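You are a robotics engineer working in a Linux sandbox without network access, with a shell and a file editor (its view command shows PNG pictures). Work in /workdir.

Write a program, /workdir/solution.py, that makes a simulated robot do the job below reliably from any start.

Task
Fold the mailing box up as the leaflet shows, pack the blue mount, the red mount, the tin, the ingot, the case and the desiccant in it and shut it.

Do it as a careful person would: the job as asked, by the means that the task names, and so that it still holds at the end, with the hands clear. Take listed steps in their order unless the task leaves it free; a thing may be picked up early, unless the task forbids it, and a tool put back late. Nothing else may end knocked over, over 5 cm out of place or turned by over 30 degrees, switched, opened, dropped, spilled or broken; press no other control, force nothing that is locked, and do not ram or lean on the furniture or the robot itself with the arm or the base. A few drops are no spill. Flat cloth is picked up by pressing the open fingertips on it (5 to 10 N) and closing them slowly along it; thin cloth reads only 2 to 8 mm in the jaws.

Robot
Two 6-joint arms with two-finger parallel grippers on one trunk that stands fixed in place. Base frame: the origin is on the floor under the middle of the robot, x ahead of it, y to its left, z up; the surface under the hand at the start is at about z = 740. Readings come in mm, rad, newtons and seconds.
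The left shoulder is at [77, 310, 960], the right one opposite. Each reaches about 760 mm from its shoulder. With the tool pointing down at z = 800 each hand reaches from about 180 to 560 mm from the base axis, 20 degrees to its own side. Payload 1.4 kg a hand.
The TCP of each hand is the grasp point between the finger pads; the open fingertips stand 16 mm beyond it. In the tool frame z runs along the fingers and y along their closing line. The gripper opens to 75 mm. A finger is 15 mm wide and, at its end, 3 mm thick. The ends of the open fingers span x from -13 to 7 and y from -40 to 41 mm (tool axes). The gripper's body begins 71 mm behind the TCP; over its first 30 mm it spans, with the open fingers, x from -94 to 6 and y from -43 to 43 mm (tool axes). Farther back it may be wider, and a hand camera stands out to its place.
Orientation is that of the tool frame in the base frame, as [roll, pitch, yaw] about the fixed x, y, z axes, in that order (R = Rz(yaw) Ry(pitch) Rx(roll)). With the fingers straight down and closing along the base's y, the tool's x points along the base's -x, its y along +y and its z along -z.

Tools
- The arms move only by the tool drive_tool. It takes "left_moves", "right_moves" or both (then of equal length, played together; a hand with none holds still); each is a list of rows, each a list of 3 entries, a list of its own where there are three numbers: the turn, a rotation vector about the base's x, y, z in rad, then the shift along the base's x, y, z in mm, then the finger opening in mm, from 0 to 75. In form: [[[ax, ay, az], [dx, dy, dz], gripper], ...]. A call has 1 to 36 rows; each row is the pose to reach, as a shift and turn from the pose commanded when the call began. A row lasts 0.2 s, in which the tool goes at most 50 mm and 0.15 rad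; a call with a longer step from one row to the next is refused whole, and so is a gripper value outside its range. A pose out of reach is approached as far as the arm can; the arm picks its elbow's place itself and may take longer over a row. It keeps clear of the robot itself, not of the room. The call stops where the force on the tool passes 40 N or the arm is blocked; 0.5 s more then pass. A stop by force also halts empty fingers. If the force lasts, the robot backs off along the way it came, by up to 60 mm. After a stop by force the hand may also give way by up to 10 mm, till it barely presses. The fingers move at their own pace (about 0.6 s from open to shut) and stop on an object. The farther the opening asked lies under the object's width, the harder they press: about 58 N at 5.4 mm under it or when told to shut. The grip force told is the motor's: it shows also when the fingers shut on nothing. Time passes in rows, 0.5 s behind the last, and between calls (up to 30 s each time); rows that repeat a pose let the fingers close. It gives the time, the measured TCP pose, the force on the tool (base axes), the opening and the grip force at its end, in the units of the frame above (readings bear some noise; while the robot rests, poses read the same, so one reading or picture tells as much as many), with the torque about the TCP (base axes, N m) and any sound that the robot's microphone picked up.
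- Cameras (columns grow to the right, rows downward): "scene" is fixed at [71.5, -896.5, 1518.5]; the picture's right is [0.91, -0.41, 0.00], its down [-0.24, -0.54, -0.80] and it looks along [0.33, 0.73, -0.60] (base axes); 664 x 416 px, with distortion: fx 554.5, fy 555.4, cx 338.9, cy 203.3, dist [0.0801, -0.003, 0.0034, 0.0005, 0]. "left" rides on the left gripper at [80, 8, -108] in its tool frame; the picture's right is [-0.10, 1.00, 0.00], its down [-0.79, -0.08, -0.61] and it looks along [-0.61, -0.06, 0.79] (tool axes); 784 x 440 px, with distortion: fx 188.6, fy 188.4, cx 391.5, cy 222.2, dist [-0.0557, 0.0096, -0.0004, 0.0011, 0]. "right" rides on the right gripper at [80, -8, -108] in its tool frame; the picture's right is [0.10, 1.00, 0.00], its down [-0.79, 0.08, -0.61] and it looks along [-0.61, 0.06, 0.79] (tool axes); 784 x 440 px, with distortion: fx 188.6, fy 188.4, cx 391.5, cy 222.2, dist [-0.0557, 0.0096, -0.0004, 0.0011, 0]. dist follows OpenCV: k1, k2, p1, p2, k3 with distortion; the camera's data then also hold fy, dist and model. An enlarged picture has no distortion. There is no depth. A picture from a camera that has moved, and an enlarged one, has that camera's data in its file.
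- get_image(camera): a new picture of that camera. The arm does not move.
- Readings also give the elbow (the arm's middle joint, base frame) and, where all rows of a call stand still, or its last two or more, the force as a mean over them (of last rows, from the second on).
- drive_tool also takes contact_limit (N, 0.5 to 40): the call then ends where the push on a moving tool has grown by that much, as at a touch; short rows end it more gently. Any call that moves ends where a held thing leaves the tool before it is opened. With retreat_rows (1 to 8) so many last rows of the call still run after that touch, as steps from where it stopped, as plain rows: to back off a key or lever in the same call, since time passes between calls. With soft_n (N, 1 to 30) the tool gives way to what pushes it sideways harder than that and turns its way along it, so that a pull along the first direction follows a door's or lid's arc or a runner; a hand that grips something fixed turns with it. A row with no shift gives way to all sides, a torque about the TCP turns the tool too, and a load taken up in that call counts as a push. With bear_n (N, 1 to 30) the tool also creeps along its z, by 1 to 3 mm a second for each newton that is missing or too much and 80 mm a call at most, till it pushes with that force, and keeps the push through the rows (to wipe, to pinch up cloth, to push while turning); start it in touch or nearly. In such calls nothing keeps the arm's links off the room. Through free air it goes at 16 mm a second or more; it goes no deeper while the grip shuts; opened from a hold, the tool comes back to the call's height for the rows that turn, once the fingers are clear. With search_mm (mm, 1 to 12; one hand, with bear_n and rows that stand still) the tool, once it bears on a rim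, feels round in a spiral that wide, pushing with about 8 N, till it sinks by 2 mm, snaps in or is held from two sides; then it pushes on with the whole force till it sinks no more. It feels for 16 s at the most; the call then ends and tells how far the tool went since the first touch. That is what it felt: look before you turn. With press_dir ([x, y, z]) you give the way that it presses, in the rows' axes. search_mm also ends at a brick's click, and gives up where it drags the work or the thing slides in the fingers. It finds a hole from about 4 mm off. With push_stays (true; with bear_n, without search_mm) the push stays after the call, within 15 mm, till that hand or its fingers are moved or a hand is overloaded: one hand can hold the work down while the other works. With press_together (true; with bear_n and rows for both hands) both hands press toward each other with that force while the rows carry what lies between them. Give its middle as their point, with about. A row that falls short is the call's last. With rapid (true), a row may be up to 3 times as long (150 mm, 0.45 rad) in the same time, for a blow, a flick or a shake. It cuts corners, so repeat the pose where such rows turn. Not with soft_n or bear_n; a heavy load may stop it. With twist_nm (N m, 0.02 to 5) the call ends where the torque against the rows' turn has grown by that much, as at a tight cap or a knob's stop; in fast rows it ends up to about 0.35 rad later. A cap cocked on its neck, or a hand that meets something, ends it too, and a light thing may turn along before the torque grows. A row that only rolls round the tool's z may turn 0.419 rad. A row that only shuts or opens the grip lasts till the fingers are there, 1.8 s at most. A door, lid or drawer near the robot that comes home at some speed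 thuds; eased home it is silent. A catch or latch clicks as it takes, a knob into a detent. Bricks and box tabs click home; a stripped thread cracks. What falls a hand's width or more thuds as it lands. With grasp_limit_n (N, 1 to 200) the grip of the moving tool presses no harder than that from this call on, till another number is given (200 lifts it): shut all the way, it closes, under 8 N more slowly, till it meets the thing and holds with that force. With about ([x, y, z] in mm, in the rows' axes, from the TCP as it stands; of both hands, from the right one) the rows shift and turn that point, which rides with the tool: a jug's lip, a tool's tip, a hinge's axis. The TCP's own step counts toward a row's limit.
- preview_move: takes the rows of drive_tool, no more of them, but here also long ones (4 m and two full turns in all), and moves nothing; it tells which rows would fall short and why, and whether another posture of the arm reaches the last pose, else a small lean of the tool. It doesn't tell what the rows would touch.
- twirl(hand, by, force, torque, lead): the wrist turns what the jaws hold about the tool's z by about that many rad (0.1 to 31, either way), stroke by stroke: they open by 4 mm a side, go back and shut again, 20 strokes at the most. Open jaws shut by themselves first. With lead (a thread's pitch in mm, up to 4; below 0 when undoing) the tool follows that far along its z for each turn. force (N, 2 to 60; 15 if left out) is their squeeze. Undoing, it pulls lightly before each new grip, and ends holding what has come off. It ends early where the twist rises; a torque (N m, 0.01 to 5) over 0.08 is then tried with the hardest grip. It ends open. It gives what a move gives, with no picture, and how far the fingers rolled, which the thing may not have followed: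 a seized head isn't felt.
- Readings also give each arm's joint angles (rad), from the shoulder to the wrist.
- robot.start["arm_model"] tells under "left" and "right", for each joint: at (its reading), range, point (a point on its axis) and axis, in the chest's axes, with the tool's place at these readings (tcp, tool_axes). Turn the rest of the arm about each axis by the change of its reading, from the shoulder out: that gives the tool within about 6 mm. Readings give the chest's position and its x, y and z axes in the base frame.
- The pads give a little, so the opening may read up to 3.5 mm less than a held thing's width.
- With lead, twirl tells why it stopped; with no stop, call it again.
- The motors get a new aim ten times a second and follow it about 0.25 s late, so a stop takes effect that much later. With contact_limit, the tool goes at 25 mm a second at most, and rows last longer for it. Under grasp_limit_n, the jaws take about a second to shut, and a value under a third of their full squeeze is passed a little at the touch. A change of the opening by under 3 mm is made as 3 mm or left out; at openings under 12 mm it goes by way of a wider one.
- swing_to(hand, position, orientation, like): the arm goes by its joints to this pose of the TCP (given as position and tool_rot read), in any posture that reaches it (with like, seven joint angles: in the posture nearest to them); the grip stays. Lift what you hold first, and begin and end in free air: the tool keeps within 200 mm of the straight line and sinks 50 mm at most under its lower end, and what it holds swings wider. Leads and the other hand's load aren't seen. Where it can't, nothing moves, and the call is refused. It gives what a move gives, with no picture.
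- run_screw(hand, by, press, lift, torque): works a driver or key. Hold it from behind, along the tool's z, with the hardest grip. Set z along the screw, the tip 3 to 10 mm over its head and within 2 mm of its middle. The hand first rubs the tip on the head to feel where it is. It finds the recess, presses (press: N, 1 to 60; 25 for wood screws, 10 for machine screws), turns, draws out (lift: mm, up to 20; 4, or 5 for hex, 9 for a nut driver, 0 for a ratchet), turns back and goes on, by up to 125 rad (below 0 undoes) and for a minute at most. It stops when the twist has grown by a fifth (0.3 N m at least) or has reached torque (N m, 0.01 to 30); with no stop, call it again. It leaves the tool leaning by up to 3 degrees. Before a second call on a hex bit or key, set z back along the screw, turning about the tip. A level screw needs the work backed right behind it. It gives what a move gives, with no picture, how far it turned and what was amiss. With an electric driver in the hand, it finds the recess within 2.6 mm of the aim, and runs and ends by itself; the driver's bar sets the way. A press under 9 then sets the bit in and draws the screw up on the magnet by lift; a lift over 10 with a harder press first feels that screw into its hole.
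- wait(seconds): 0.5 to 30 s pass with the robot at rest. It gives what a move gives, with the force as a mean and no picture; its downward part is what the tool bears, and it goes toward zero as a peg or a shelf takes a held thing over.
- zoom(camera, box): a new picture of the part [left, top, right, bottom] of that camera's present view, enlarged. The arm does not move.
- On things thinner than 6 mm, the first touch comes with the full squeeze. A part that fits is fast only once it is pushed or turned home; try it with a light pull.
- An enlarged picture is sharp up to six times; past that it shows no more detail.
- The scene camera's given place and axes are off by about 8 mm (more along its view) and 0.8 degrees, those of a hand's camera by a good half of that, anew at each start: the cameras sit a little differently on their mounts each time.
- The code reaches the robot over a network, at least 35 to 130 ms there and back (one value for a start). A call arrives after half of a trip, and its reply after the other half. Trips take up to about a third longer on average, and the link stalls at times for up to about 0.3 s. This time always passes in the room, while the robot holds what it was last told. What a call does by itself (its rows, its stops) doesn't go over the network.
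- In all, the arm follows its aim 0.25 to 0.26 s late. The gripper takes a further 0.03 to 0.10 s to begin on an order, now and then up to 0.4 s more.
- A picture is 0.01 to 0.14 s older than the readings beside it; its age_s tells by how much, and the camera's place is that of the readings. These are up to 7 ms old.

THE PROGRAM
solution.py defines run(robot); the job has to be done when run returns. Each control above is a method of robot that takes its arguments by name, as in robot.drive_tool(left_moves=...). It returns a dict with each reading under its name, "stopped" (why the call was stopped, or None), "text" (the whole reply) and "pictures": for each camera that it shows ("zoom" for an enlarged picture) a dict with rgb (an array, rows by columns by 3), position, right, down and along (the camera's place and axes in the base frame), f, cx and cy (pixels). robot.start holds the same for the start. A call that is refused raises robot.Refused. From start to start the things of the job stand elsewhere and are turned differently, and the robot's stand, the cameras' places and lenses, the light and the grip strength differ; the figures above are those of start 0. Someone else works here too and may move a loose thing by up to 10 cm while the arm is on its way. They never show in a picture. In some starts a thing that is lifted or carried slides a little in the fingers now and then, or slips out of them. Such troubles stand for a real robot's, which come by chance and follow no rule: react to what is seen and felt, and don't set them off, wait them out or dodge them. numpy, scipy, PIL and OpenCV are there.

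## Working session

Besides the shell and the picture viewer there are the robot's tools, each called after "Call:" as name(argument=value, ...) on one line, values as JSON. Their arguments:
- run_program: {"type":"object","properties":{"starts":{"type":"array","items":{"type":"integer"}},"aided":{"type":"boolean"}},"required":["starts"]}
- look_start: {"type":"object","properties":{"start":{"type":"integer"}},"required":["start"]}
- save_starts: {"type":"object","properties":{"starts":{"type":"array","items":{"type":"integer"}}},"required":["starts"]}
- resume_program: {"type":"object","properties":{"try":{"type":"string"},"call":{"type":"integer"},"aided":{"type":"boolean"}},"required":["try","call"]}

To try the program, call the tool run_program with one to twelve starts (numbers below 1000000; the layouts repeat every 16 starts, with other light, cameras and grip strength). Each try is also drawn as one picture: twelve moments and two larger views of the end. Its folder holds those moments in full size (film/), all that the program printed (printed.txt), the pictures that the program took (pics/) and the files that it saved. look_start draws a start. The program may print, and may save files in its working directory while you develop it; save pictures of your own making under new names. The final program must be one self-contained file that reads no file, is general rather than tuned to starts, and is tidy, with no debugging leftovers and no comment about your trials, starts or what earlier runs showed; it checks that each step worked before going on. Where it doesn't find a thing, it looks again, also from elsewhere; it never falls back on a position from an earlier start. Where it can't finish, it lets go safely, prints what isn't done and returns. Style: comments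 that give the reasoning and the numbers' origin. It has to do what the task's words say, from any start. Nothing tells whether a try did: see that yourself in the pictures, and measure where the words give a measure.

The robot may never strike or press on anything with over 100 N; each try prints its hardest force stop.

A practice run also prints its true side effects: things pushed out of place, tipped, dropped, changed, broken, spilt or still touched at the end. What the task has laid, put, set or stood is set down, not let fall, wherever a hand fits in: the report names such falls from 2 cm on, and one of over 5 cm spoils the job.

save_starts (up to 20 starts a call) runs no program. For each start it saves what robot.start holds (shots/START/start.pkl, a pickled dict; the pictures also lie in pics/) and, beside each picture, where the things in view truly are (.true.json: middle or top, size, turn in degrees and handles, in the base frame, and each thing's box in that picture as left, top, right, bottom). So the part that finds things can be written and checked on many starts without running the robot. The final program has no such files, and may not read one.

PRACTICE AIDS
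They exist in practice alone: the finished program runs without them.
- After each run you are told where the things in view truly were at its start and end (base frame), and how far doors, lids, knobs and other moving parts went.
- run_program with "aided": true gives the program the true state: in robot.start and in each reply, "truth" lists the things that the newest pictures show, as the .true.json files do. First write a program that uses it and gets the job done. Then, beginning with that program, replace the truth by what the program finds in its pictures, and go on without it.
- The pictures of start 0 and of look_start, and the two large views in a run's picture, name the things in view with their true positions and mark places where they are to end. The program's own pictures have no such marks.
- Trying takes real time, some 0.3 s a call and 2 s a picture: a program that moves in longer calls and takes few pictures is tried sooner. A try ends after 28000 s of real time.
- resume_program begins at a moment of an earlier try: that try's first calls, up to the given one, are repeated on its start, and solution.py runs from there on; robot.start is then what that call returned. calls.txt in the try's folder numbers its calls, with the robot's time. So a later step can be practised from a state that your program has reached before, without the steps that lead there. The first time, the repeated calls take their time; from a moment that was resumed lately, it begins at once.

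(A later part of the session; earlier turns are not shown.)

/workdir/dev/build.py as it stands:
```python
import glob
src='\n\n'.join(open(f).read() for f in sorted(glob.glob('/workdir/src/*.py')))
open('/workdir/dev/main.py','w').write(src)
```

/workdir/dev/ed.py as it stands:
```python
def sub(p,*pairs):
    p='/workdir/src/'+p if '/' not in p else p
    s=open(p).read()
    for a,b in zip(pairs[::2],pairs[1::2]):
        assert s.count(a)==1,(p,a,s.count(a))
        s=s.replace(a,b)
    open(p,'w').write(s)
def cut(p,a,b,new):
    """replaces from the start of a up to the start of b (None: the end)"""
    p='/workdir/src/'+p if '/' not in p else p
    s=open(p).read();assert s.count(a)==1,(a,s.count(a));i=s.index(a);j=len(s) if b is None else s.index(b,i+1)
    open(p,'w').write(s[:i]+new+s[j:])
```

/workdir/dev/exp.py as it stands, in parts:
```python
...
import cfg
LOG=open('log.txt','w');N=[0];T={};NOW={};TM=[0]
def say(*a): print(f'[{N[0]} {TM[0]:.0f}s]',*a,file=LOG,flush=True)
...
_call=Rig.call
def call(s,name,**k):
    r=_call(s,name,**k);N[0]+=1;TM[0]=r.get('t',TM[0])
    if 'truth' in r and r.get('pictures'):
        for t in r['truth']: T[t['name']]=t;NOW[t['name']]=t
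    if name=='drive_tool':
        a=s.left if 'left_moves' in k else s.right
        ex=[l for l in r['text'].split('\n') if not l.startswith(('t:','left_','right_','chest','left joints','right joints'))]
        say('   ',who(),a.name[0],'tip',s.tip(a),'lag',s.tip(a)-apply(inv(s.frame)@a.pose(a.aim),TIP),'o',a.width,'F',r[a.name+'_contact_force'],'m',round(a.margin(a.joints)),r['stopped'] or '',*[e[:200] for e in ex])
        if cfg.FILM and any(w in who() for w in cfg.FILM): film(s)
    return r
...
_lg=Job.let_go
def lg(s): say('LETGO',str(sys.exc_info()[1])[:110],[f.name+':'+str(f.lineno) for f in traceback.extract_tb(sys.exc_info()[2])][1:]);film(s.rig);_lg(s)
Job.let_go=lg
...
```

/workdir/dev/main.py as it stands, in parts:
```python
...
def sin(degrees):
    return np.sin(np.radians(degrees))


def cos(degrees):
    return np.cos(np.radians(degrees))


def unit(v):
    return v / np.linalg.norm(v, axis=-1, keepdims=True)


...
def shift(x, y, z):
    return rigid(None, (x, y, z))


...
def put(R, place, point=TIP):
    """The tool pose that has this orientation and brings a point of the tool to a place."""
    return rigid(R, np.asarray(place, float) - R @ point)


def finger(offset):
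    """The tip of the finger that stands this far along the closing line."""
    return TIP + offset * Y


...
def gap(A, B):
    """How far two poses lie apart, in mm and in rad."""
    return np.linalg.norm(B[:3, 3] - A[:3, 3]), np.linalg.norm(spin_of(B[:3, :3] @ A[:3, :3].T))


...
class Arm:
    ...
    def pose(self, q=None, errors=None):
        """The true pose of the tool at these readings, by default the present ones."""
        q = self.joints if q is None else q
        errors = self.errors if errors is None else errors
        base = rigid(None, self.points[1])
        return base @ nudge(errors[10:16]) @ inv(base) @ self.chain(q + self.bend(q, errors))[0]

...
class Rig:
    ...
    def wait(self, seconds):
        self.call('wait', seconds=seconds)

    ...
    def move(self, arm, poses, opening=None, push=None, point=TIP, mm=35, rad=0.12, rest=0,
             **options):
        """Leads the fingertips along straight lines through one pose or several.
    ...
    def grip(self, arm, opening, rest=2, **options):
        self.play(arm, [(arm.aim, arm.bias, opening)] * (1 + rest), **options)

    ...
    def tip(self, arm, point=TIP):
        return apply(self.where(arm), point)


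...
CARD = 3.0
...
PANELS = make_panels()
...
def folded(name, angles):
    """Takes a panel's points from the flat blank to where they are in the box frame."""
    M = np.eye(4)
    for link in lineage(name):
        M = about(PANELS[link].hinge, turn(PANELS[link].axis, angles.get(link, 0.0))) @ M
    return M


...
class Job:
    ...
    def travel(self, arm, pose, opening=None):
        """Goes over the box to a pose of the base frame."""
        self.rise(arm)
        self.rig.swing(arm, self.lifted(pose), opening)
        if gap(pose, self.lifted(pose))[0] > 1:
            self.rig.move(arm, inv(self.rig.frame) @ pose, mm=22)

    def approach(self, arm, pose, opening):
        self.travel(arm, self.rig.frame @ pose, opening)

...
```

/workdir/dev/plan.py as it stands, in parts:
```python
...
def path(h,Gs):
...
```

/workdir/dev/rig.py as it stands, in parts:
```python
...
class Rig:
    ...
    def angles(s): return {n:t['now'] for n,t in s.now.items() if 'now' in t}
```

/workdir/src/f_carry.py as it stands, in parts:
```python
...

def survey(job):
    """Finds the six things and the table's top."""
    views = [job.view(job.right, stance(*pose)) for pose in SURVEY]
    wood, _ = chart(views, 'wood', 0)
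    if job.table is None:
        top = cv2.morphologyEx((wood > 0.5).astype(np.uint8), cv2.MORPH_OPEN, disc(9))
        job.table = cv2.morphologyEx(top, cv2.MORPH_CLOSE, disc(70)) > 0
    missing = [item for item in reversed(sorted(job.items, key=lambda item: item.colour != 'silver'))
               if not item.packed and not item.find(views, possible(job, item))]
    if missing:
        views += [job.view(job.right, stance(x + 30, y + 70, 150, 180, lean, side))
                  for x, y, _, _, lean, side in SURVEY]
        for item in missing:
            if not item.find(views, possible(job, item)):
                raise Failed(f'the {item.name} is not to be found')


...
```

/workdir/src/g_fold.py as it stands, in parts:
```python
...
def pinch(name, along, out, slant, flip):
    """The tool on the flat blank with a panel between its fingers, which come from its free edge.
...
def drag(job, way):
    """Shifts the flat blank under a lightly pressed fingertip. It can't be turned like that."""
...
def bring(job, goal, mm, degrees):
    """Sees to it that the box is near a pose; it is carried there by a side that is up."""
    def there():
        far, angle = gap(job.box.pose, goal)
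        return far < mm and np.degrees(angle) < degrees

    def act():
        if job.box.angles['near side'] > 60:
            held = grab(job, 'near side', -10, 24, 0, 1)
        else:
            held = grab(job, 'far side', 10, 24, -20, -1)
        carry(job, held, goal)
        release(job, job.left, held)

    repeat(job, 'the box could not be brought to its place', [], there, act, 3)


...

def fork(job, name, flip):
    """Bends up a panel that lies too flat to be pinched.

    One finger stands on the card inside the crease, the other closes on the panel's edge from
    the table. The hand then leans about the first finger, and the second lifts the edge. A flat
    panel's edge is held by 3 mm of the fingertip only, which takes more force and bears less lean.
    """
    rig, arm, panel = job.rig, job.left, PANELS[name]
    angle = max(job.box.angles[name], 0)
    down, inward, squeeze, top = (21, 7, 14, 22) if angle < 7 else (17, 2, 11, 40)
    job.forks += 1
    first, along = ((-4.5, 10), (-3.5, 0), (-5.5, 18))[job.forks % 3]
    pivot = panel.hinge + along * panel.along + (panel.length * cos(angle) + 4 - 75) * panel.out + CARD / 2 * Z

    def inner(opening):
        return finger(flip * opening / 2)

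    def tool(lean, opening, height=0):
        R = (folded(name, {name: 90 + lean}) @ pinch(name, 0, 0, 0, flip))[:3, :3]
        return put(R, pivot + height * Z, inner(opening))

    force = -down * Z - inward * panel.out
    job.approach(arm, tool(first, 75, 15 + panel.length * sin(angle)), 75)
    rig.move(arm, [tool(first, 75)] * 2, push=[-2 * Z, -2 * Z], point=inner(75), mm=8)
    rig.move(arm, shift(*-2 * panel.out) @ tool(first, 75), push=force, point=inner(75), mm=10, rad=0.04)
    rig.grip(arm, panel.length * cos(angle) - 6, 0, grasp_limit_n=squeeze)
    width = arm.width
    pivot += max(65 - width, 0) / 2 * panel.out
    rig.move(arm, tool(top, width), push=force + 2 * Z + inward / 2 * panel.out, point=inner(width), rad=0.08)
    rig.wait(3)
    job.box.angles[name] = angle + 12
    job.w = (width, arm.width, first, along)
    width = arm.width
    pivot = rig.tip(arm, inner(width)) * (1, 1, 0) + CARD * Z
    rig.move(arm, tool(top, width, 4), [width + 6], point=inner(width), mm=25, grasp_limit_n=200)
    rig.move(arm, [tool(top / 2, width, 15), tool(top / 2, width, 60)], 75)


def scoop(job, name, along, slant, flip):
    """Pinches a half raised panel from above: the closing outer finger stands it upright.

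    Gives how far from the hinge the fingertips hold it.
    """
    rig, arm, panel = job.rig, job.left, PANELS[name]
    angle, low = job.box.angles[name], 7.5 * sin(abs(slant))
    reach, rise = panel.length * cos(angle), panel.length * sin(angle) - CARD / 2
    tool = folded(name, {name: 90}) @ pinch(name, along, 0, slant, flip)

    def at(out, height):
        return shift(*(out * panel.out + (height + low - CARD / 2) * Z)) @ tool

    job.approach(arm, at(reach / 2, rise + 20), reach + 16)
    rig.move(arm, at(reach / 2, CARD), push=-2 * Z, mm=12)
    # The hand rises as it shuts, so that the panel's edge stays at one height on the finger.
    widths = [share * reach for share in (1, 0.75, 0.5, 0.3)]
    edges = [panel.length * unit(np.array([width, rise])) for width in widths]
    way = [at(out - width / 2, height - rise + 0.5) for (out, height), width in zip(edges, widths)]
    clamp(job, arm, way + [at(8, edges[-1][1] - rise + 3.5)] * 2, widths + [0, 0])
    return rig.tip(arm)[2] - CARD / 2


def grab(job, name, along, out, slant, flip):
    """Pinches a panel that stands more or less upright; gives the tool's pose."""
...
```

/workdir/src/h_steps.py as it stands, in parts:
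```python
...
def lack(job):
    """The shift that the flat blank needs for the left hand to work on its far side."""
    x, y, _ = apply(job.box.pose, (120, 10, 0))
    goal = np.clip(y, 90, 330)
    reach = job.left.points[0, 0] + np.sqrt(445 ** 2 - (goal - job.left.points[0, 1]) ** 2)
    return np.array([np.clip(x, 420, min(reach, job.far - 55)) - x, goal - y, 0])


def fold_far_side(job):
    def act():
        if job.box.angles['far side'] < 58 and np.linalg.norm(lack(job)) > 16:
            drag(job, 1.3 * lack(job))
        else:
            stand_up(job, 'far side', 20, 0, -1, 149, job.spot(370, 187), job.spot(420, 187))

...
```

```bash
cd /workdir && python3 - <<'E'
import sys;sys.path.insert(0,'dev')
from ed import *
cut('src/g_fold.py','def fork(','def scoop(','''def fork(job, name, flip):
    """Bends up a panel that lies too flat to be pinched.

    The outer finger slides over the table against the panel's edge. The inner one comes down on
    the card inside the crease, and its friction bears the squeeze. The hand then leans about
    the inner finger, and the outer one takes the edge up with it.
    """
    rig, arm, panel = job.rig, job.left, PANELS[name]
    angle = max(job.box.angles[name], 0)
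    job.forks += 1
    first, along = ((-4.2, 10), (-3.5, 0), (-5, 18))[job.forks % 3]
    first, top = (first, 22) if angle < 7 else (-1, 27)
    edge = panel.hinge + along * panel.along + panel.length * cos(angle) * panel.out - CARD / 2 * Z
    outer, inner = finger(-flip * 37.5), finger(flip * 37.5)

    def tool(lean, place, point):
        return put((folded(name, {name: 90 + lean}) @ pinch(name, 0, 0, 0, flip))[:3, :3], place, point)

    job.approach(arm, tool(-8, edge + 7 * panel.out + (15 + panel.length * sin(angle)) * Z, outer), 75)
    way = [tool(-8, edge + out * panel.out, outer) for out in (7, 7, -6)]
    rig.move(arm, way, push=[None, -3 * Z, -3 * Z - panel.out], point=outer, mm=8)
    pivot = rig.tip(arm, outer) * (1, 1, 0) - 75 * panel.out + CARD * Z
    force = -21 * Z - 7 * panel.out
    rig.move(arm, [tool(first - 1, pivot, inner), tool(first, pivot, inner)], push=[force / 5, force], point=inner,
             mm=10, rad=0.04)
    rig.grip(arm, panel.length * cos(angle) - 6, 0, grasp_limit_n=13)
    width = arm.width
    inner = finger(flip * width / 2)
    pivot += (75 - width) / 2 * panel.out
    rig.move(arm, tool(top, pivot, inner), push=-18 * Z - 2.5 * panel.out, point=inner, rad=0.08)
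    job.w = (width, arm.width, first, along)
    rig.wait(3)
    job.box.angles[name] = angle + 14
    job.w += (arm.width,)
    inner = finger(flip * arm.width / 2)
    pivot = rig.tip(arm, inner) * (1, 1, 0) + CARD * Z
    rig.move(arm, tool(top, pivot + 4 * Z, inner), [arm.width + 6], point=inner, mm=25, grasp_limit_n=200)
    rig.move(arm, [tool(top / 2, pivot + height * Z, inner) for height in (15, 60)], 75)


''')
sub('src/g_fold.py','''            held = grab(job, 'near side', -10, 24, 0, 1)
''','''            held = grab(job, 'near side', -10, 24, 0, 1)
        elif gap(job.box.pose, goal)[0] > mm:
            return drag(job, goal[:3, 3] - job.box.pose[:3, 3])
''','there, act, 3)','there, act, 5)')
sub('src/h_steps.py',"drag(job, 1.3 * lack(job))","drag(job, lack(job) + 10 * unit(lack(job)))")
sub('src/f_carry.py','''    survey(job)
    return False
''','''    survey(job)
    if np.linalg.norm(item.pose[:3, 3] - before[:3, 3]) > 4:
        return False
    item.pose = before
    job.travel(job.right, shift(0, 0, 75) @ tool)
    return True
''')
sub('dev/exp.py',"    r=_call(s,name,**k);","    r=_call(s,name,**k);print(N[0]+1,name,np.round(s.left.command[:3,3],1),np.round(s.right.command[:3,3],1),np.degrees(s.left.aim+s.left.bias),r['text'] if name!='get_image' else '',file=FULL,flush=True);","LOG=open('log.txt','w');","LOG=open('log.txt','w');FULL=open('full.txt','w');")
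sub('dev/exp.py',"[f.name+':'+str(f.lineno) for f in traceback.extract_tb(sys.exc_info()[2])][1:])","*[f.name+':'+str(f.lineno) for f in traceback.extract_tb(sys.exc_info()[2])][1:-2])","str(sys.exc_info()[1])[:110]","str(sys.exc_info()[1]).replace('the left hand stopped: stopped in','').replace('the right hand stopped: stopped in','')[:70]")
E
python3 dev/build.py; cp solution.py tmp/stub.py; cat > solution.py <<'E'
def run(robot):
    print(robot.start['text'])
    print(robot.preview_move(left_moves=[[[0,0,0],[0,0,0],2]])['text'])
    print(robot.drive_tool(left_moves=[[[0,0,0],[0,0,0],2]]*3)['text'])
E
```

```text
(no output)
```

Call:
resume_program(try="069_start7", call=159)

```text
start 7: the program ran to its end; ended at 274 s after 2 calls; force stops 0; side effects: rt box right side is still touched; picture: runs/070_start7/film.png
truly, at the start (base frame, mm): mailing box middle [468.0, 92.0, 741.0], turned -3.0 degrees; blue mount middle [373.0, -186.0, 749.0], turned -61.0 degrees; mailing box inside top [468.0, 94.0, 743.0], turned -3.0 degrees; red mount middle [502.0, -272.0, 749.0], turned -158.0 degrees; tin middle [481.0, -377.0, 750.0], turned 49.0 degrees; ingot middle [696.0, -197.0, 748.0], turned -62.0 degrees; case middle [607.0, -236.0, 749.0], turned 175.0 degrees; desiccant middle [401.0, -302.0, 751.0], turned 25.0 degrees; mailing box left front ear middle [342.0, -14.0, 741.0], turned to -0.0 degrees (shut 90.0, open 0.0); mailing box left side middle [348.0, 99.0, 741.0], turned to 0.0 degrees (shut 90.0, open 0.0); mailing box left back ear middle [354.0, 209.0, 741.0], turned to 0.0 degrees (shut 90.0, open 0.0); mailing box front wall middle [463.0, -18.0, 741.0], turned to -0.0 degrees (shut 90.0, open 0.0); mailing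 box wall top middle [461.0, -45.0, 741.0], turned to -0.0 degrees (shut 90.0, open 0.0); mailing box inner wall middle [460.0, -72.0, 741.0], turned to 0.0 degrees (shut 90.0, open 0.0); mailing box back wall middle [474.0, 203.0, 741.0], turned to -0.0 degrees (shut 90.0, open 0.0); mailing box left lid wing middle [369.0, 317.0, 741.0], turned to 0.0 degrees (shut 90.0, open 0.0)
truly, at the end (base frame, mm): mailing box middle [387.0, 183.0, 742.0], turned 0.0 degrees; blue mount middle [373.0, -186.0, 749.0], turned -61.0 degrees; mailing box inside top [387.0, 185.0, 743.0], turned 0.0 degrees; red mount middle [502.0, -272.0, 749.0], turned -158.0 degrees; tin middle [481.0, -377.0, 750.0], turned 49.0 degrees; ingot middle [696.0, -197.0, 748.0], turned -62.0 degrees; case middle [607.0, -236.0, 749.0], turned 175.0 degrees; desiccant middle [401.0, -302.0, 751.0], turned 25.0 degrees; mailing box right side middle [485.0, 183.0, 766.0], turned to 86.0 degrees (shut 90.0, open 0.0); mailing box right back ear middle [490.0, 293.0, 765.0], turned to -10.4 degrees (shut 90.0, open 0.0); mailing box right front ear middle [490.0, 71.0, 765.0], turned to -10.1 degrees (shut 90.0, open 0.0); mailing box back wall middle [387.0, 294.0, 742.0], turned to -0.1 degrees (shut 90.0, open 0.0); mailing box front wall middle [387.0, 73.0, 742.0], turned to 0.6 degrees (shut 90.0, open 0.0); mailing box wall top middle [387.0, 45.0, 742.0], turned to 0.0 degrees (shut 90.0, open 0.0); mailing box right lid wing middle [498.0, 403.0, 742.0], turned to 0.1 degrees (shut 90.0, open 0.0); mailing box inner wall middle [387.0, 18.0, 742.0], turned to 0.0 degrees (shut 90.0, open 0.0)
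truly, parts that move: mailing box left front ear turns from 90 (shut) to 0 (open) degrees: -0 at the start, -0 to -0 on the way, 0 at the end; mailing box left side turns from 90 (shut) to 0 (open) degrees: 0 at the start, 0 to 0.2 on the way, 0.2 at the end; mailing box left back ear turns from 90 (shut) to 0 (open) degrees: 0 at the start, 0 to 0.2 on the way, 0.2 at the end; mailing box front wall turns from 90 (shut) to 0 (open) degrees: -0 at the start, -0 to 0.6 on the way, 0.6 at the end; mailing box wall top turns from 90 (shut) to 0 (open) degrees: -0 at the start, -0 to -0 on the way, 0 at the end; mailing box inner wall turns from 90 (shut) to 0 (open) degrees: 0 at the start, 0 to 0 on the way, 0 at the end; mailing box back wall turns from 90 (shut) to 0 (open) degrees: -0 at the start, -0.9 to 0.1 on the way, -0.1 at the end; mailing box left lid wing turns from 90 (shut) to 0 (open) degrees: 0 at the start, 0 to 0 on the way, 0 at the end
t: 271.5
left_position: [491.2, 207.2, 781.8]
left_tool_rot: [-3.052, -0.013, 1.562]
left_contact_force: [-11.6, 1.2, 1.5]
left_torque: [-0.04, -0.07, -0.05]
left_opening: 2.0
left_grip_force: 54.7
left_joint angles: [0.302, 0.969, 0.0, 1.204, 1.058, 1.557, -1.278]
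left_elbow: [287.2, 229.2, 1110.0]
right_position: [323.5, -304.5, 964.9]
right_tool_rot: [-3.105, 0.0, -3.079]
right_contact_force: [0.5, 0.0, 0.4]
right_torque: [-0.01, -0.04, 0.04]
right_opening: 75.0
right_grip_force: 0.0
right_joint angles: [0.014, 0.134, 0.0, 1.744, 1.264, 1.607, -0.049]
right_elbow: [115.1, -299.0, 1222.2]
left joints allow a turn about the tool's z of: [0.698, -3.491]
chest position: [-0.3, -0.1, 959.9]
chest axes: [[1.0, 0.0, 0.0001], [0.0, 1.0, 0.0], [-0.0001, 0.0, 1.0]]
every row is in reach
t: 273.8
left_position: [487.2, 206.6, 782.3]
left_tool_rot: [-3.037, -0.011, 1.56]
left_contact_force: [1.3, -0.3, 0.1]
left_mean force: [2.16, -0.76, -0.12]
left_torque: [-0.03, 0.0, 0.0]
left_opening: 2.0
left_grip_force: 53.9
left_joint angles: [0.305, 0.967, 0.0, 1.206, 1.073, 1.552, -1.278]
left_elbow: [286.0, 229.0, 1110.0]
left hand out of reach, approached as far as the arm can: row 1 (row 1: the arm can't take that pose from this posture; short by 0.0 mm and 0.07 rad)
right_position: [323.5, -304.4, 964.9]
right_tool_rot: [-3.105, 0.0, -3.079]
right_contact_force: [-0.2, 0.8, -0.2]
right_mean force: [0.52, -0.08, -0.01]
right_torque: [0.05, -0.02, 0.01]
right_opening: 75.0
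right_grip_force: 0.0
right_joint angles: [0.014, 0.134, 0.0, 1.744, 1.264, 1.607, -0.049]
right_elbow: [115.1, -299.0, 1222.2]
left joints allow a turn about the tool's z of: [0.698, -3.491]
chest position: [-0.2, -0.1, 959.9]
chest axes: [[1.0, 0.0, 0.0], [0.0, 1.0, 0.0], [0.0, 0.0, 1.0]]
```

```bash
cd /workdir && cp tmp/stub.py solution.py; grep -v '^right\|^chest' runs/070*/printed.txt | cut -c1-300
```

```text
t: 271.5
left_position: [491.2, 207.2, 781.8]
left_tool_rot: [-3.052, -0.013, 1.562]
left_contact_force: [-11.6, 1.2, 1.5]
left_torque: [-0.04, -0.07, -0.05]
left_opening: 2.0
left_grip_force: 54.7
left_joint angles: [0.302, 0.969, 0.0, 1.204, 1.058, 1.557, -1.278]
left_elbow: [287.2, 229.2, 1110.0]
left joints allow a turn about the tool's z of: [0.698, -3.491]
every row is in reach
t: 273.8
left_position: [487.2, 206.6, 782.3]
left_tool_rot: [-3.037, -0.011, 1.56]
left_contact_force: [1.3, -0.3, 0.1]
left_mean force: [2.16, -0.76, -0.12]
left_torque: [-0.03, 0.0, 0.0]
left_opening: 2.0
left_grip_force: 53.9
left_joint angles: [0.305, 0.967, 0.0, 1.206, 1.073, 1.552, -1.278]
left_elbow: [286.0, 229.0, 1110.0]
left hand out of reach, approached as far as the arm can: row 1 (row 1: the arm can't take that pose from this posture; short by 0.0 mm and 0.07 rad)
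left joints allow a turn about the tool's z of: [0.698, -3.491]
```

```bash
cd /workdir && ls && wc -l src/*.py dev/*.py && cat dev/cfg.py && cat src/z_run.py
```

```text
dev
old
pics
runs
shots
solution.py
src
start0
tmp
   362 src/a_core.py
   142 src/b_box.py
   155 src/c_sight.py
   132 src/d_things.py
   228 src/e_job.py
   209 src/f_carry.py
   214 src/g_fold.py
   110 src/h_steps.py
     4 src/z_run.py
    15 dev/bench.py
    28 dev/box.py
     3 dev/build.py
    35 dev/c7.py
    12 dev/cam.py
     4 dev/cfg.py
    14 dev/draw.py
    12 dev/ed.py
    84 dev/exp.py
    35 dev/flat.py
    35 dev/kin.py
  1572 dev/main.py
    10 dev/mont.py
    12 dev/off.py
    60 dev/plan.py
   105 dev/prim.py
    67 dev/rig.py
   118 dev/steps.py
  3777 total
FILM=['roll_front','follow','press_wall']
TOL=2
NEXT='fold_back_ears'
def steps(m,S,first): return S[first:]
# ---------------------------------------------------------------- the job

STEPS = [gauge, clear_way, fold_far_side, fold_near_side, fold_front_ears, crease_front_wall,
         fold_front_wall]
```

```bash
cd /workdir && cat src/a_core.py src/b_box.py
```

```text
import contextlib
import itertools

import cv2
import numpy as np
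from scipy.spatial.transform import Rotation

# Units: mm, N and degrees; only joint angles and rotation vectors are in rad. Poses are 4 x 4.
X, Y, Z = np.eye(3)
TABLE = 740.0
TIP = np.array([-1.0, 0.0, 16.0])  # middle of the fingertips, in the tool frame


class Failed(Exception):
    """A step did not do what it should."""


# ---------------------------------------------------------------- geometry

def sin(degrees):
    return np.sin(np.radians(degrees))


def cos(degrees):
    return np.cos(np.radians(degrees))


def unit(v):
    return v / np.linalg.norm(v, axis=-1, keepdims=True)


def spin(vector):
    """The matrix of a rotation vector."""
    return cv2.Rodrigues(np.asarray(vector, float))[0]


def spin_of(R):
    return Rotation.from_matrix(R).as_rotvec()


def turn(axis, degrees):
    return spin(np.radians(degrees) * np.asarray(axis, float))


def rigid(R=None, p=(0, 0, 0)):
    M = np.eye(4)
    if R is not None:
        M[:3, :3] = R
    M[:3, 3] = p
    return M


def shift(x, y, z):
    return rigid(None, (x, y, z))


def about(point, R):
    return rigid(R, point - R @ point)


def inv(M):
    return rigid(M[:3, :3].T, -M[:3, :3].T @ M[:3, 3])


def apply(M, points):
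    return np.asarray(points, float) @ M[:3, :3].T + M[:3, 3]


def nudge(six):
    """A small pose change from three turns (degrees) and three shifts."""
    return rigid(spin(np.radians(six[:3])), six[3:6])


def nudge_of(M):
    return np.r_[np.degrees(spin_of(M[:3, :3])), M[:3, 3]]


def on_table(x, y, yaw=0.0):
    return rigid(turn(Z, yaw), (x, y, TABLE))


def heading(v):
    return np.degrees(np.arctan2(v[1], v[0]))


def wrap(degrees, period=360):
    return (degrees + period / 2) % period - period / 2


def pointing(along, x_axis):
    """The tool's orientation from the direction of its fingers and of its x axis."""
    return np.column_stack([x_axis, np.cross(along, x_axis), along])


def upright(camera_side, lean=0.0, lean_side=0.0):
    """Fingers down and the camera toward one heading, then the wrist leant toward another."""
    down = pointing(-Z, np.array([cos(camera_side), sin(camera_side), 0]))
    return turn([-sin(lean_side), cos(lean_side), 0], lean) @ down


def put(R, place, point=TIP):
    """The tool pose that has this orientation and brings a point of the tool to a place."""
    return rigid(R, np.asarray(place, float) - R @ point)


def finger(offset):
    """The tip of the finger that stands this far along the closing line."""
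    return TIP + offset * Y


def between(A, B, t, point=TIP):
    R = spin(t * spin_of(B[:3, :3] @ A[:3, :3].T)) @ A[:3, :3]
    return put(R, (1 - t) * apply(A, point) + t * apply(B, point), point)


def gap(A, B):
    """How far two poses lie apart, in mm and in rad."""
    return np.linalg.norm(B[:3, 3] - A[:3, 3]), np.linalg.norm(spin_of(B[:3, :3] @ A[:3, :3].T))


# ---------------------------------------------------------------- the arms

JOINTS = [0, 1, 3, 4, 5, 6]  # the third of the seven listed joints does not move
# Joint stiffness in N m/rad, from how far the tool trails its command under a known force.
STIFFNESS = np.array([80.0, 80.0, 80.0, 10.0, 10.0, 10.0])
# Mean and spread of `Arm.errors` on this make of arm, measured with the hand cameras.
USUAL_ERRORS = np.r_[np.zeros(6), 0.04, 0.07, 0.45, 0.75, 0, -1.2, np.zeros(10)]
ERROR_SPREAD = np.r_[0.7, 1, 1, 2, 2, 2, 0.05, 0.08, 0.15, 0.25, 0.3, 0.5, 0.1, 14, 6, 5, [0.4] * 3, [5] * 3]
PLAY = np.radians(0.12)  # the first joint trails its reading by this much


def camera_pose(picture):
    axes = np.array([picture['right'], picture['down'], picture['along']]).T
    return rigid(Rotation.from_matrix(axes).as_matrix(), picture['position'])


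class Arm:
    """One arm: its kinematics, its errors and the command that it was last given.

    The readings lie some degrees off the truth. `errors` holds what explains that: the offsets
    of the six joints, the sag of four of them per N m, and small shifts of the arm's base and
    of its camera. All poses that go in or out are true ones.
    """

    def __init__(self, name, start):
        model = start['arm_model'][name]
        chest = rigid(None, (0, 0, round(start['chest position'][2])))
        self.name = name
        self.zero = np.array(model['at'])[JOINTS]
        self.low, self.high = np.array(model['range'])[JOINTS].T
        self.points = apply(chest, model['point'])[JOINTS]
        self.axes = unit(np.array(model['axis'])[JOINTS])
        self.tool = chest @ rigid(Rotation.from_matrix(np.array(model['tool_axes']).T).as_matrix(),
                                  model['tcp'])
        self.errors = USUAL_ERRORS.copy()
        self.joints = self.zero
        self.opening = start[name + '_opening']  # the opening last asked for
        self.read(start)
        self.mount = inv(self.reading) @ camera_pose(start['pictures'][name])
        self.give_in()

    def read(self, reply):
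        R = Rotation.from_euler('xyz', reply[self.name + '_tool_rot']).as_matrix()
        self.reading = rigid(R, reply[self.name + '_position'])
        joints = np.array(reply[self.name + '_joint angles'])[JOINTS]
        joints[0] = np.clip(self.joints[0], joints[0] - PLAY, joints[0] + PLAY)
        self.joints = joints
        self.width = reply[self.name + '_opening']

    def give_in(self):
        """After a stop the command lies where the tool is."""
        self.command, self.aim, self.bias = self.reading, self.joints, np.zeros(6)
        self.stopped = True

    def chain(self, q):
        """The tool pose that these joint angles give, with each joint's point and axis."""
        M, points, axes = np.eye(4), [], []
        for point, axis, angle in zip(self.points, self.axes, q - self.zero):
            points.append(apply(M, point))
            axes.append(M[:3, :3] @ axis)
            M = M @ about(point, spin(axis * angle))
        return M @ self.tool, np.array(points), np.array(axes)

    def bend(self, q, errors):
        """What the true joint angles have over their readings."""
        M, points, axes = self.chain(q)
        # Rough masses in kg of upper arm, forearm, wrist and hand, and the joints that bear each.
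        loads = ((1.5, points[1:3].mean(0), 2), (1.0, points[2:4].mean(0), 3),
                 (0.4, points[4], 4), (0.9, apply(M, (-44, 0, -100)), 6))
        torque = np.zeros(6)
        for mass, place, n in loads:
            torque[:n] -= 9.81e-3 * mass * (np.cross(axes[:n], place - points[:n]))[:, 2]
        return np.radians(errors[:6] + np.r_[0, errors[6:10], 0] * torque)

    def pose(self, q=None, errors=None):
        """The true pose of the tool at these readings, by default the present ones."""
        q = self.joints if q is None else q
        errors = self.errors if errors is None else errors
        base = rigid(None, self.points[1])
        return base @ nudge(errors[10:16]) @ inv(base) @ self.chain(q + self.bend(q, errors))[0]

    def eye(self, q=None, errors=None):
        errors = self.errors if errors is None else errors
        return self.pose(q, errors) @ self.mount @ nudge(errors[16:])

    def solve(self, goal, q=None):
        """The readings that bring the tool to a true pose, and by how many mm they miss it.

        At a joint's end the fingertips' place goes before the tool's direction: a turn of 1 rad
        counts as 100 mm.
        """
        if q is None:  # elbow up, facing the goal
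            facing = heading(goal[:3, 3] - self.points[0])
            roll = wrap(facing + 180 - heading(goal[:3, 0]))
            q = np.radians([facing * self.axes[0, 2], 45, 75, 60, 90, roll * self.axes[0, 2]])
        low, high = self.low + 0.015, self.high - 0.015
        q = np.clip(q, low, high)
        base = rigid(None, self.points[1])
        goal = base @ inv(nudge(self.errors[10:16])) @ inv(base) @ goal
        bend, step = self.bend(q, self.errors), np.zeros(6)
        for _ in range(40):
            if np.abs(step).max() > 0.02:
                bend = self.bend(q, self.errors)
            M, points, axes = self.chain(q + bend)
            tip = apply(M, TIP)
            miss = np.r_[apply(goal, TIP) - tip, 100 * spin_of(goal[:3, :3] @ M[:3, :3].T)]
            J = np.vstack([np.cross(axes, tip - points).T, 100 * axes.T])
            pull = J.T @ miss
            J[:, ((q <= low) & (pull < 0)) | ((q >= high) & (pull > 0))] = 0
            step = np.linalg.solve(J.T @ J + 20 * np.eye(6), J.T @ miss)
            if np.abs(step).max() < 2e-4:
                break
            q = np.clip(q + step * min(1, 0.4 / np.abs(step).max()), low, high)
        return q, np.linalg.norm(miss)

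    def spring(self, q, force, point):
        """How far the joints' commands have to lie beyond q to push with this force."""
        M, points, axes = self.chain(q)
        return np.cross(axes, apply(M, point) - points) @ force / 1000 / STIFFNESS

    def margin(self, q):
        return np.degrees(min((q - self.low).min(), (self.high - q).min()))


class Rig:
    """The robot, moved by true poses. Those of `move` are given in the frame `self.frame`."""

    def __init__(self, robot):
        self.robot = robot
        self.left, self.right = Arm('left', robot.start), Arm('right', robot.start)
        self.frame = np.eye(4)
        self.heard = ''

    def call(self, name, **arguments):
        try:
            reply = getattr(self.robot, name)(**arguments)
        except self.robot.Refused as refusal:
            raise Failed(f'{name} was refused: {refusal}') from None
        if 'left_position' in reply:
            self.left.read(reply)
            self.right.read(reply)
        self.heard += ''.join(line for line in reply['text'].splitlines() if 'heard' in line)
        return reply

    def wait(self, seconds):
        self.call('wait', seconds=seconds)

    def play(self, arm, rows, **options):
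        """Drives through rows of (joint aim, joint bias, opening)."""
        for first in range(0, len(rows), 36):
            moves, start = [], arm.command
            for arm.aim, arm.bias, arm.opening in rows[first:first + 36]:
                arm.command = arm.chain(np.clip(arm.aim + arm.bias, arm.low + 0.01, arm.high - 0.01))[0]
                moves.append([spin_of(arm.command[:3, :3] @ start[:3, :3].T).tolist(),
                              (arm.command[:3, 3] - start[:3, 3]).tolist(),
                              float(np.clip(arm.opening, 0, 75))])
            reply = self.call('drive_tool', **{arm.name + '_moves': moves}, **options)
            if reply['stopped'] or 'hand out of reach' in reply['text']:
                arm.give_in()
                raise Failed(f'the {arm.name} hand stopped: {reply["stopped"] or "out of reach"}')

    @staticmethod
    def rows(arm, knots, mm, rad):
        """Cuts the way between knots of (aim, bias, opening) into rows of at most mm and rad."""
        rows = []
        for a, b in zip(knots, knots[1:]):
            far, angle = gap(arm.chain(a[0] + a[1])[0], arm.chain(b[0] + b[1])[0])
            n = int(max(far / mm, angle / rad)) + 1
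            rows += [[u + (v - u) * (i + 1) / n for u, v in zip(a, b)] for i in range(n)]
        return rows

    def move(self, arm, poses, opening=None, push=None, point=TIP, mm=35, rad=0.12, rest=0,
             **options):
        """Leads the fingertips along straight lines through one pose or several.

        The joints are soft, so a force is made by commanding beyond the pose: `push` is that
        force at `point`. It and `opening` are one for all poses or a list with one for each.
        """
        poses = poses if isinstance(poses, list) else [poses]
        pushes = push if isinstance(push, list) else [push] * len(poses)
        openings = opening if isinstance(opening, list) else [opening] * len(poses)
        at_once = opening is not None and not isinstance(opening, list)
        knots = [(arm.aim, arm.bias, opening if at_once else arm.opening)]
        here = arm.pose(arm.aim)
        for pose, force, width in zip(poses, pushes, openings):
            goal, (q, bias, was) = self.frame @ pose, knots[-1]
            far, angle = gap(here, goal)
            n = int(max(far / mm, angle / rad)) + 1
            force = np.zeros(3) if force is None else self.frame[:3, :3] @ np.array(force, float)
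            for t in np.arange(1, n + 1) / n:
                q, miss = arm.solve(between(here, goal, t, point), q)
                if miss > 20:
                    raise Failed(f'a pose is out of the {arm.name} arm\'s reach')
                knots.append((q, (1 - t) * bias + t * arm.spring(q, force, point),
                              was if width is None else was + t * (width - was)))
            here = goal
        rows = self.rows(arm, knots, min(1.2 * mm, 46), min(1.2 * rad, 0.14))
        self.play(arm, rows + rows[-1:] * rest, **options)

    def steer(self, arm, pose, times=1):
        """Brings the tool to a pose against an unknown load: what it lacks is added to the command."""
        for _ in range(times):
            q = arm.solve(self.frame @ pose, arm.aim)[0]
            bias = arm.bias + arm.aim - arm.joints
            self.play(arm, self.rows(arm, [(arm.aim, arm.bias, arm.opening), (q, bias, arm.opening)],
                                     6, 0.05))

    def grip(self, arm, opening, rest=2, **options):
        self.play(arm, [(arm.aim, arm.bias, opening)] * (1 + rest), **options)

    def swing(self, arm, goal, opening=None):
        """Goes through free air to a pose of the base frame, by the joints, so that none wraps."""
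        q, miss = arm.solve(goal)
        if miss > 60:
            raise Failed(f'a pose is out of the {arm.name} arm\'s reach')
        opening = arm.opening if opening is None else opening
        start, knots = arm.aim, [(arm.aim, arm.bias, opening)]
        floor = min(apply(arm.pose(start), TIP)[2], apply(goal, TIP)[2])
        n = int(np.abs(q - start).max() / 0.1) + 1
        for t in np.arange(1, n + 1) / n:
            way = start + t * (q - start)
            pose = arm.pose(way)
            dip = floor - apply(pose, TIP)[2]
            if dip > 2:
                way = arm.solve(shift(0, 0, dip) @ pose, way)[0]
            knots.append((way, np.zeros(6), opening))
        self.play(arm, self.rows(arm, knots, 44, 0.135))

    def recover(self, arm):
        """Rows count from the last command, which is not known after a stop: this sets it anew."""
        if arm.stopped:
            self.call('swing_to', hand=arm.name, position=arm.command[:3, 3].tolist(),
                      orientation=Rotation.from_matrix(arm.command[:3, :3]).as_euler('xyz').tolist(),
                      like=np.insert(arm.aim, 2, 0).tolist())
            arm.stopped = False

    def where(self, arm):
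        """The true pose of the tool in `self.frame`."""
        return inv(self.frame) @ arm.pose()

    def tip(self, arm, point=TIP):
        return apply(self.where(arm), point)
# ---------------------------------------------------------------- the box

# The box frame lies on the table under the middle of the box's floor. Its y ("v") runs from the
# front wall to the lid, its x ("u") from the side near the robot to the far one. The outlines
# are those of the flat blank, measured in pictures. A hinge's angle is 0 when it is flat.
CARD = 3.0


class Panel:
    def __init__(self, parent, hinge, out, outline, span):
        self.parent, self.span = parent, span  # span: the angles that its hinge can have
        self.hinge = np.array([*hinge, CARD / 2])
        self.out = np.array([*out, 0.0])  # from the hinge across the panel
        self.axis = np.cross(self.out, Z)
        self.along = np.abs(self.axis)
        corners = np.array(outline, float)
        if cv2.contourArea(corners.astype(np.float32), True) < 0:
            corners = corners[::-1]
        self.corners = corners
        self.length = ((corners - hinge) @ out).max()
        hull = cv2.convexHull(corners.astype(np.float32))[:, 0].astype(float)
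        sides = unit(np.roll(hull, -1, 0) - hull)
        self.walls = np.c_[sides[:, 1], -sides[:, 0]]
        self.limits = (self.walls * hull).sum(1)

    def covers(self, points, margin=0.0):
        return (points[..., :2] @ self.walls.T < self.limits + margin).all(-1)


def make_panels():
    def both(half):
        return half + [(-u, v) for u, v in reversed(half)]

    tabs = [(93.8, -141.3), (91.3, -184), (70, -184), (69, -187), (37, -187), (36, -184)]
    ear = [(100.3, 83.3), (143, 83.3), (143, 119), (133.7, 140), (100.3, 140)]
    wing = [(92.5, 139.5), (104.5, 146.5), (121, 163.5), (132.7, 184.5), (132.7, 275.5), (92.5, 290.5)]
    side = [(96.5, -83.3), (145, -83.3), (145, 83.3), (96.5, 83.3)]
    panels = {
        'floor': Panel(None, (0, 0), (0, 1), both([(96.5, -86.6), (96.5, 86.6)]), (0, 0)),
        'front wall': Panel('floor', (0, -86.6), (0, -1), both([(97.5, -86.6), (97.5, -134.7)]), (-2, 100)),
        'wall top': Panel('front wall', (0, -134.7), (0, -1), both([(93.8, -134.7), (93.8, -141.3)]), (-10, 100)),
        'inner wall': Panel('wall top', (0, -141.3), (0, -1), both(tabs), (-20, 110)),
        'back wall': Panel('floor', (0, 86.6), (0, 1), both([(97.5, 86.6), (97.5, 134.3)]), (-2, 100)),
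        'lid': Panel('back wall', (0, 134.3), (0, 1), both([(92.5, 134.3), (92.5, 297.6)]), (-30, 100)),
        'flap': Panel('lid', (0, 297.6), (0, 1), both([(88, 297.6), (76.6, 337)]), (-2, 120)),
    }
    for name, s in (('near', -1), ('far', 1)):
        panels[name + ' side'] = Panel('floor', (s * 96.5, 0), (s, 0), [(s * u, v) for u, v in side], (-2, 115))
        panels[name + ' wing'] = Panel('lid', (s * 92.5, 215), (s, 0), [(s * u, v) for u, v in wing], (-2, 115))
        for end, t in (('front', -1), ('back', 1)):
            panels[f'{name} {end} ear'] = Panel(name + ' side', (s * 121, t * 83.3), (0, t),
                                                [(s * u, t * v) for u, v in ear], (-12, 120))
    return panels


PANELS = make_panels()
NAMES = list(PANELS)
HINGES = NAMES[1:]


def lineage(name):
    return [] if name == 'floor' else [name] + lineage(PANELS[name].parent)


def folded(name, angles):
    """Takes a panel's points from the flat blank to where they are in the box frame."""
    M = np.eye(4)
    for link in lineage(name):
        M = about(PANELS[link].hinge, turn(PANELS[link].axis, angles.get(link, 0.0))) @ M
    return M


def rim_points():
    """Points along all outlines: place, outward direction, panel, and whether the edge is cut."""
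    rows = []
    for index, (name, panel) in enumerate(PANELS.items()):
        for a, b in zip(panel.corners, np.roll(panel.corners, -1, 0)):
            length = np.linalg.norm(b - a)
            way = (b - a) / length
            out = np.array([way[1], -way[0]])
            for t in np.linspace(3, length - 3, int(length / 5)) if length > 10 else []:
                point = a + t * way
                joined = any(other.covers(point + out) for other in PANELS.values() if other is not panel)
                rows.append([*point, 0, *out, 0, index, not joined])
    rows = np.array(rows)
    return rows[:, :3], rows[:, 3:6], rows[:, 6].astype(int), rows[:, 7] > 0


RIM, RIM_OUT, RIM_PANEL, RIM_CUT = rim_points()
MOVED_BY = np.array([[hinge in lineage(name) for hinge in HINGES] for name in NAMES])


class Box:
    """What is known of the box: its pose and the angle of each hinge."""

    def __init__(self, pose, angles=None):
        self.pose = pose
        self.angles = dict(angles) if angles else dict.fromkeys(HINGES, 0.0)

    @property
    def place(self):
        return np.array([*self.pose[:2, 3], heading(self.pose[:3, 0])])

    def frames(self):
        frames = {'floor': self.pose}
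        for name in HINGES:
            panel = PANELS[name]
            frames[name] = frames[panel.parent] @ about(panel.hinge, turn(panel.axis, self.angles[name]))
        return np.array([frames[name] for name in NAMES])

    def corners(self):
        return np.vstack([apply(M, np.c_[panel.corners, np.full(len(panel.corners), CARD / 2)])
                          for M, panel in zip(self.frames(), PANELS.values())])

    def hits(self, eye, points, frames=None):
        """For each panel, at which share of the way from the eye to each point it is crossed."""
        shares = []
        for M, panel in zip(self.frames() if frames is None else frames, PANELS.values()):
            a = (eye - M[:3, 3]) @ M[:3, :3]
            d = (points - eye) @ M[:3, :3]
            share = (CARD / 2 - a[2]) / (d[:, 2] + 1e-9)
            shares.append(np.where((share > 0) & panel.covers(a + share[:, None] * d, 0.7), share, np.inf))
        return np.array(shares)

    def edges(self, eye, chosen=slice(None)):
        """The rim points where an eye sees the white face end in a brown cut or in the table.

        Gives their places, outward directions, directions along the edge and panels.
        """
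        frames, panel, cut = self.frames(), RIM_PANEL[chosen], RIM_CUT[chosen]
        R, p = frames[panel, :3, :3], frames[panel, :3, 3]
        points = np.einsum('nij,nj->ni', R, RIM[chosen]) + p
        out, normal = np.einsum('nij,nj->ni', R, RIM_OUT[chosen]), R[:, :, 2]
        sight = unit(eye - points)
        facing = (sight * normal).sum(1)
        points = points + CARD * normal * (facing > 0)[:, None]
        own = np.arange(len(NAMES))[:, None] == panel
        hidden = (np.where(own, np.inf, self.hits(eye, points - 2 * out, frames)) < 0.985).any(0)
        beyond = self.hits(eye, points + 4 * out, frames).min(0)
        brown = cut & ((sight * out).sum(1) > 0.3) & (beyond > 0.985)
        seen = ~hidden & (np.abs(facing) > 0.2) & (brown | np.isinf(beyond))
        return points[seen], out[seen], np.cross(normal, out)[seen], panel[seen]
```

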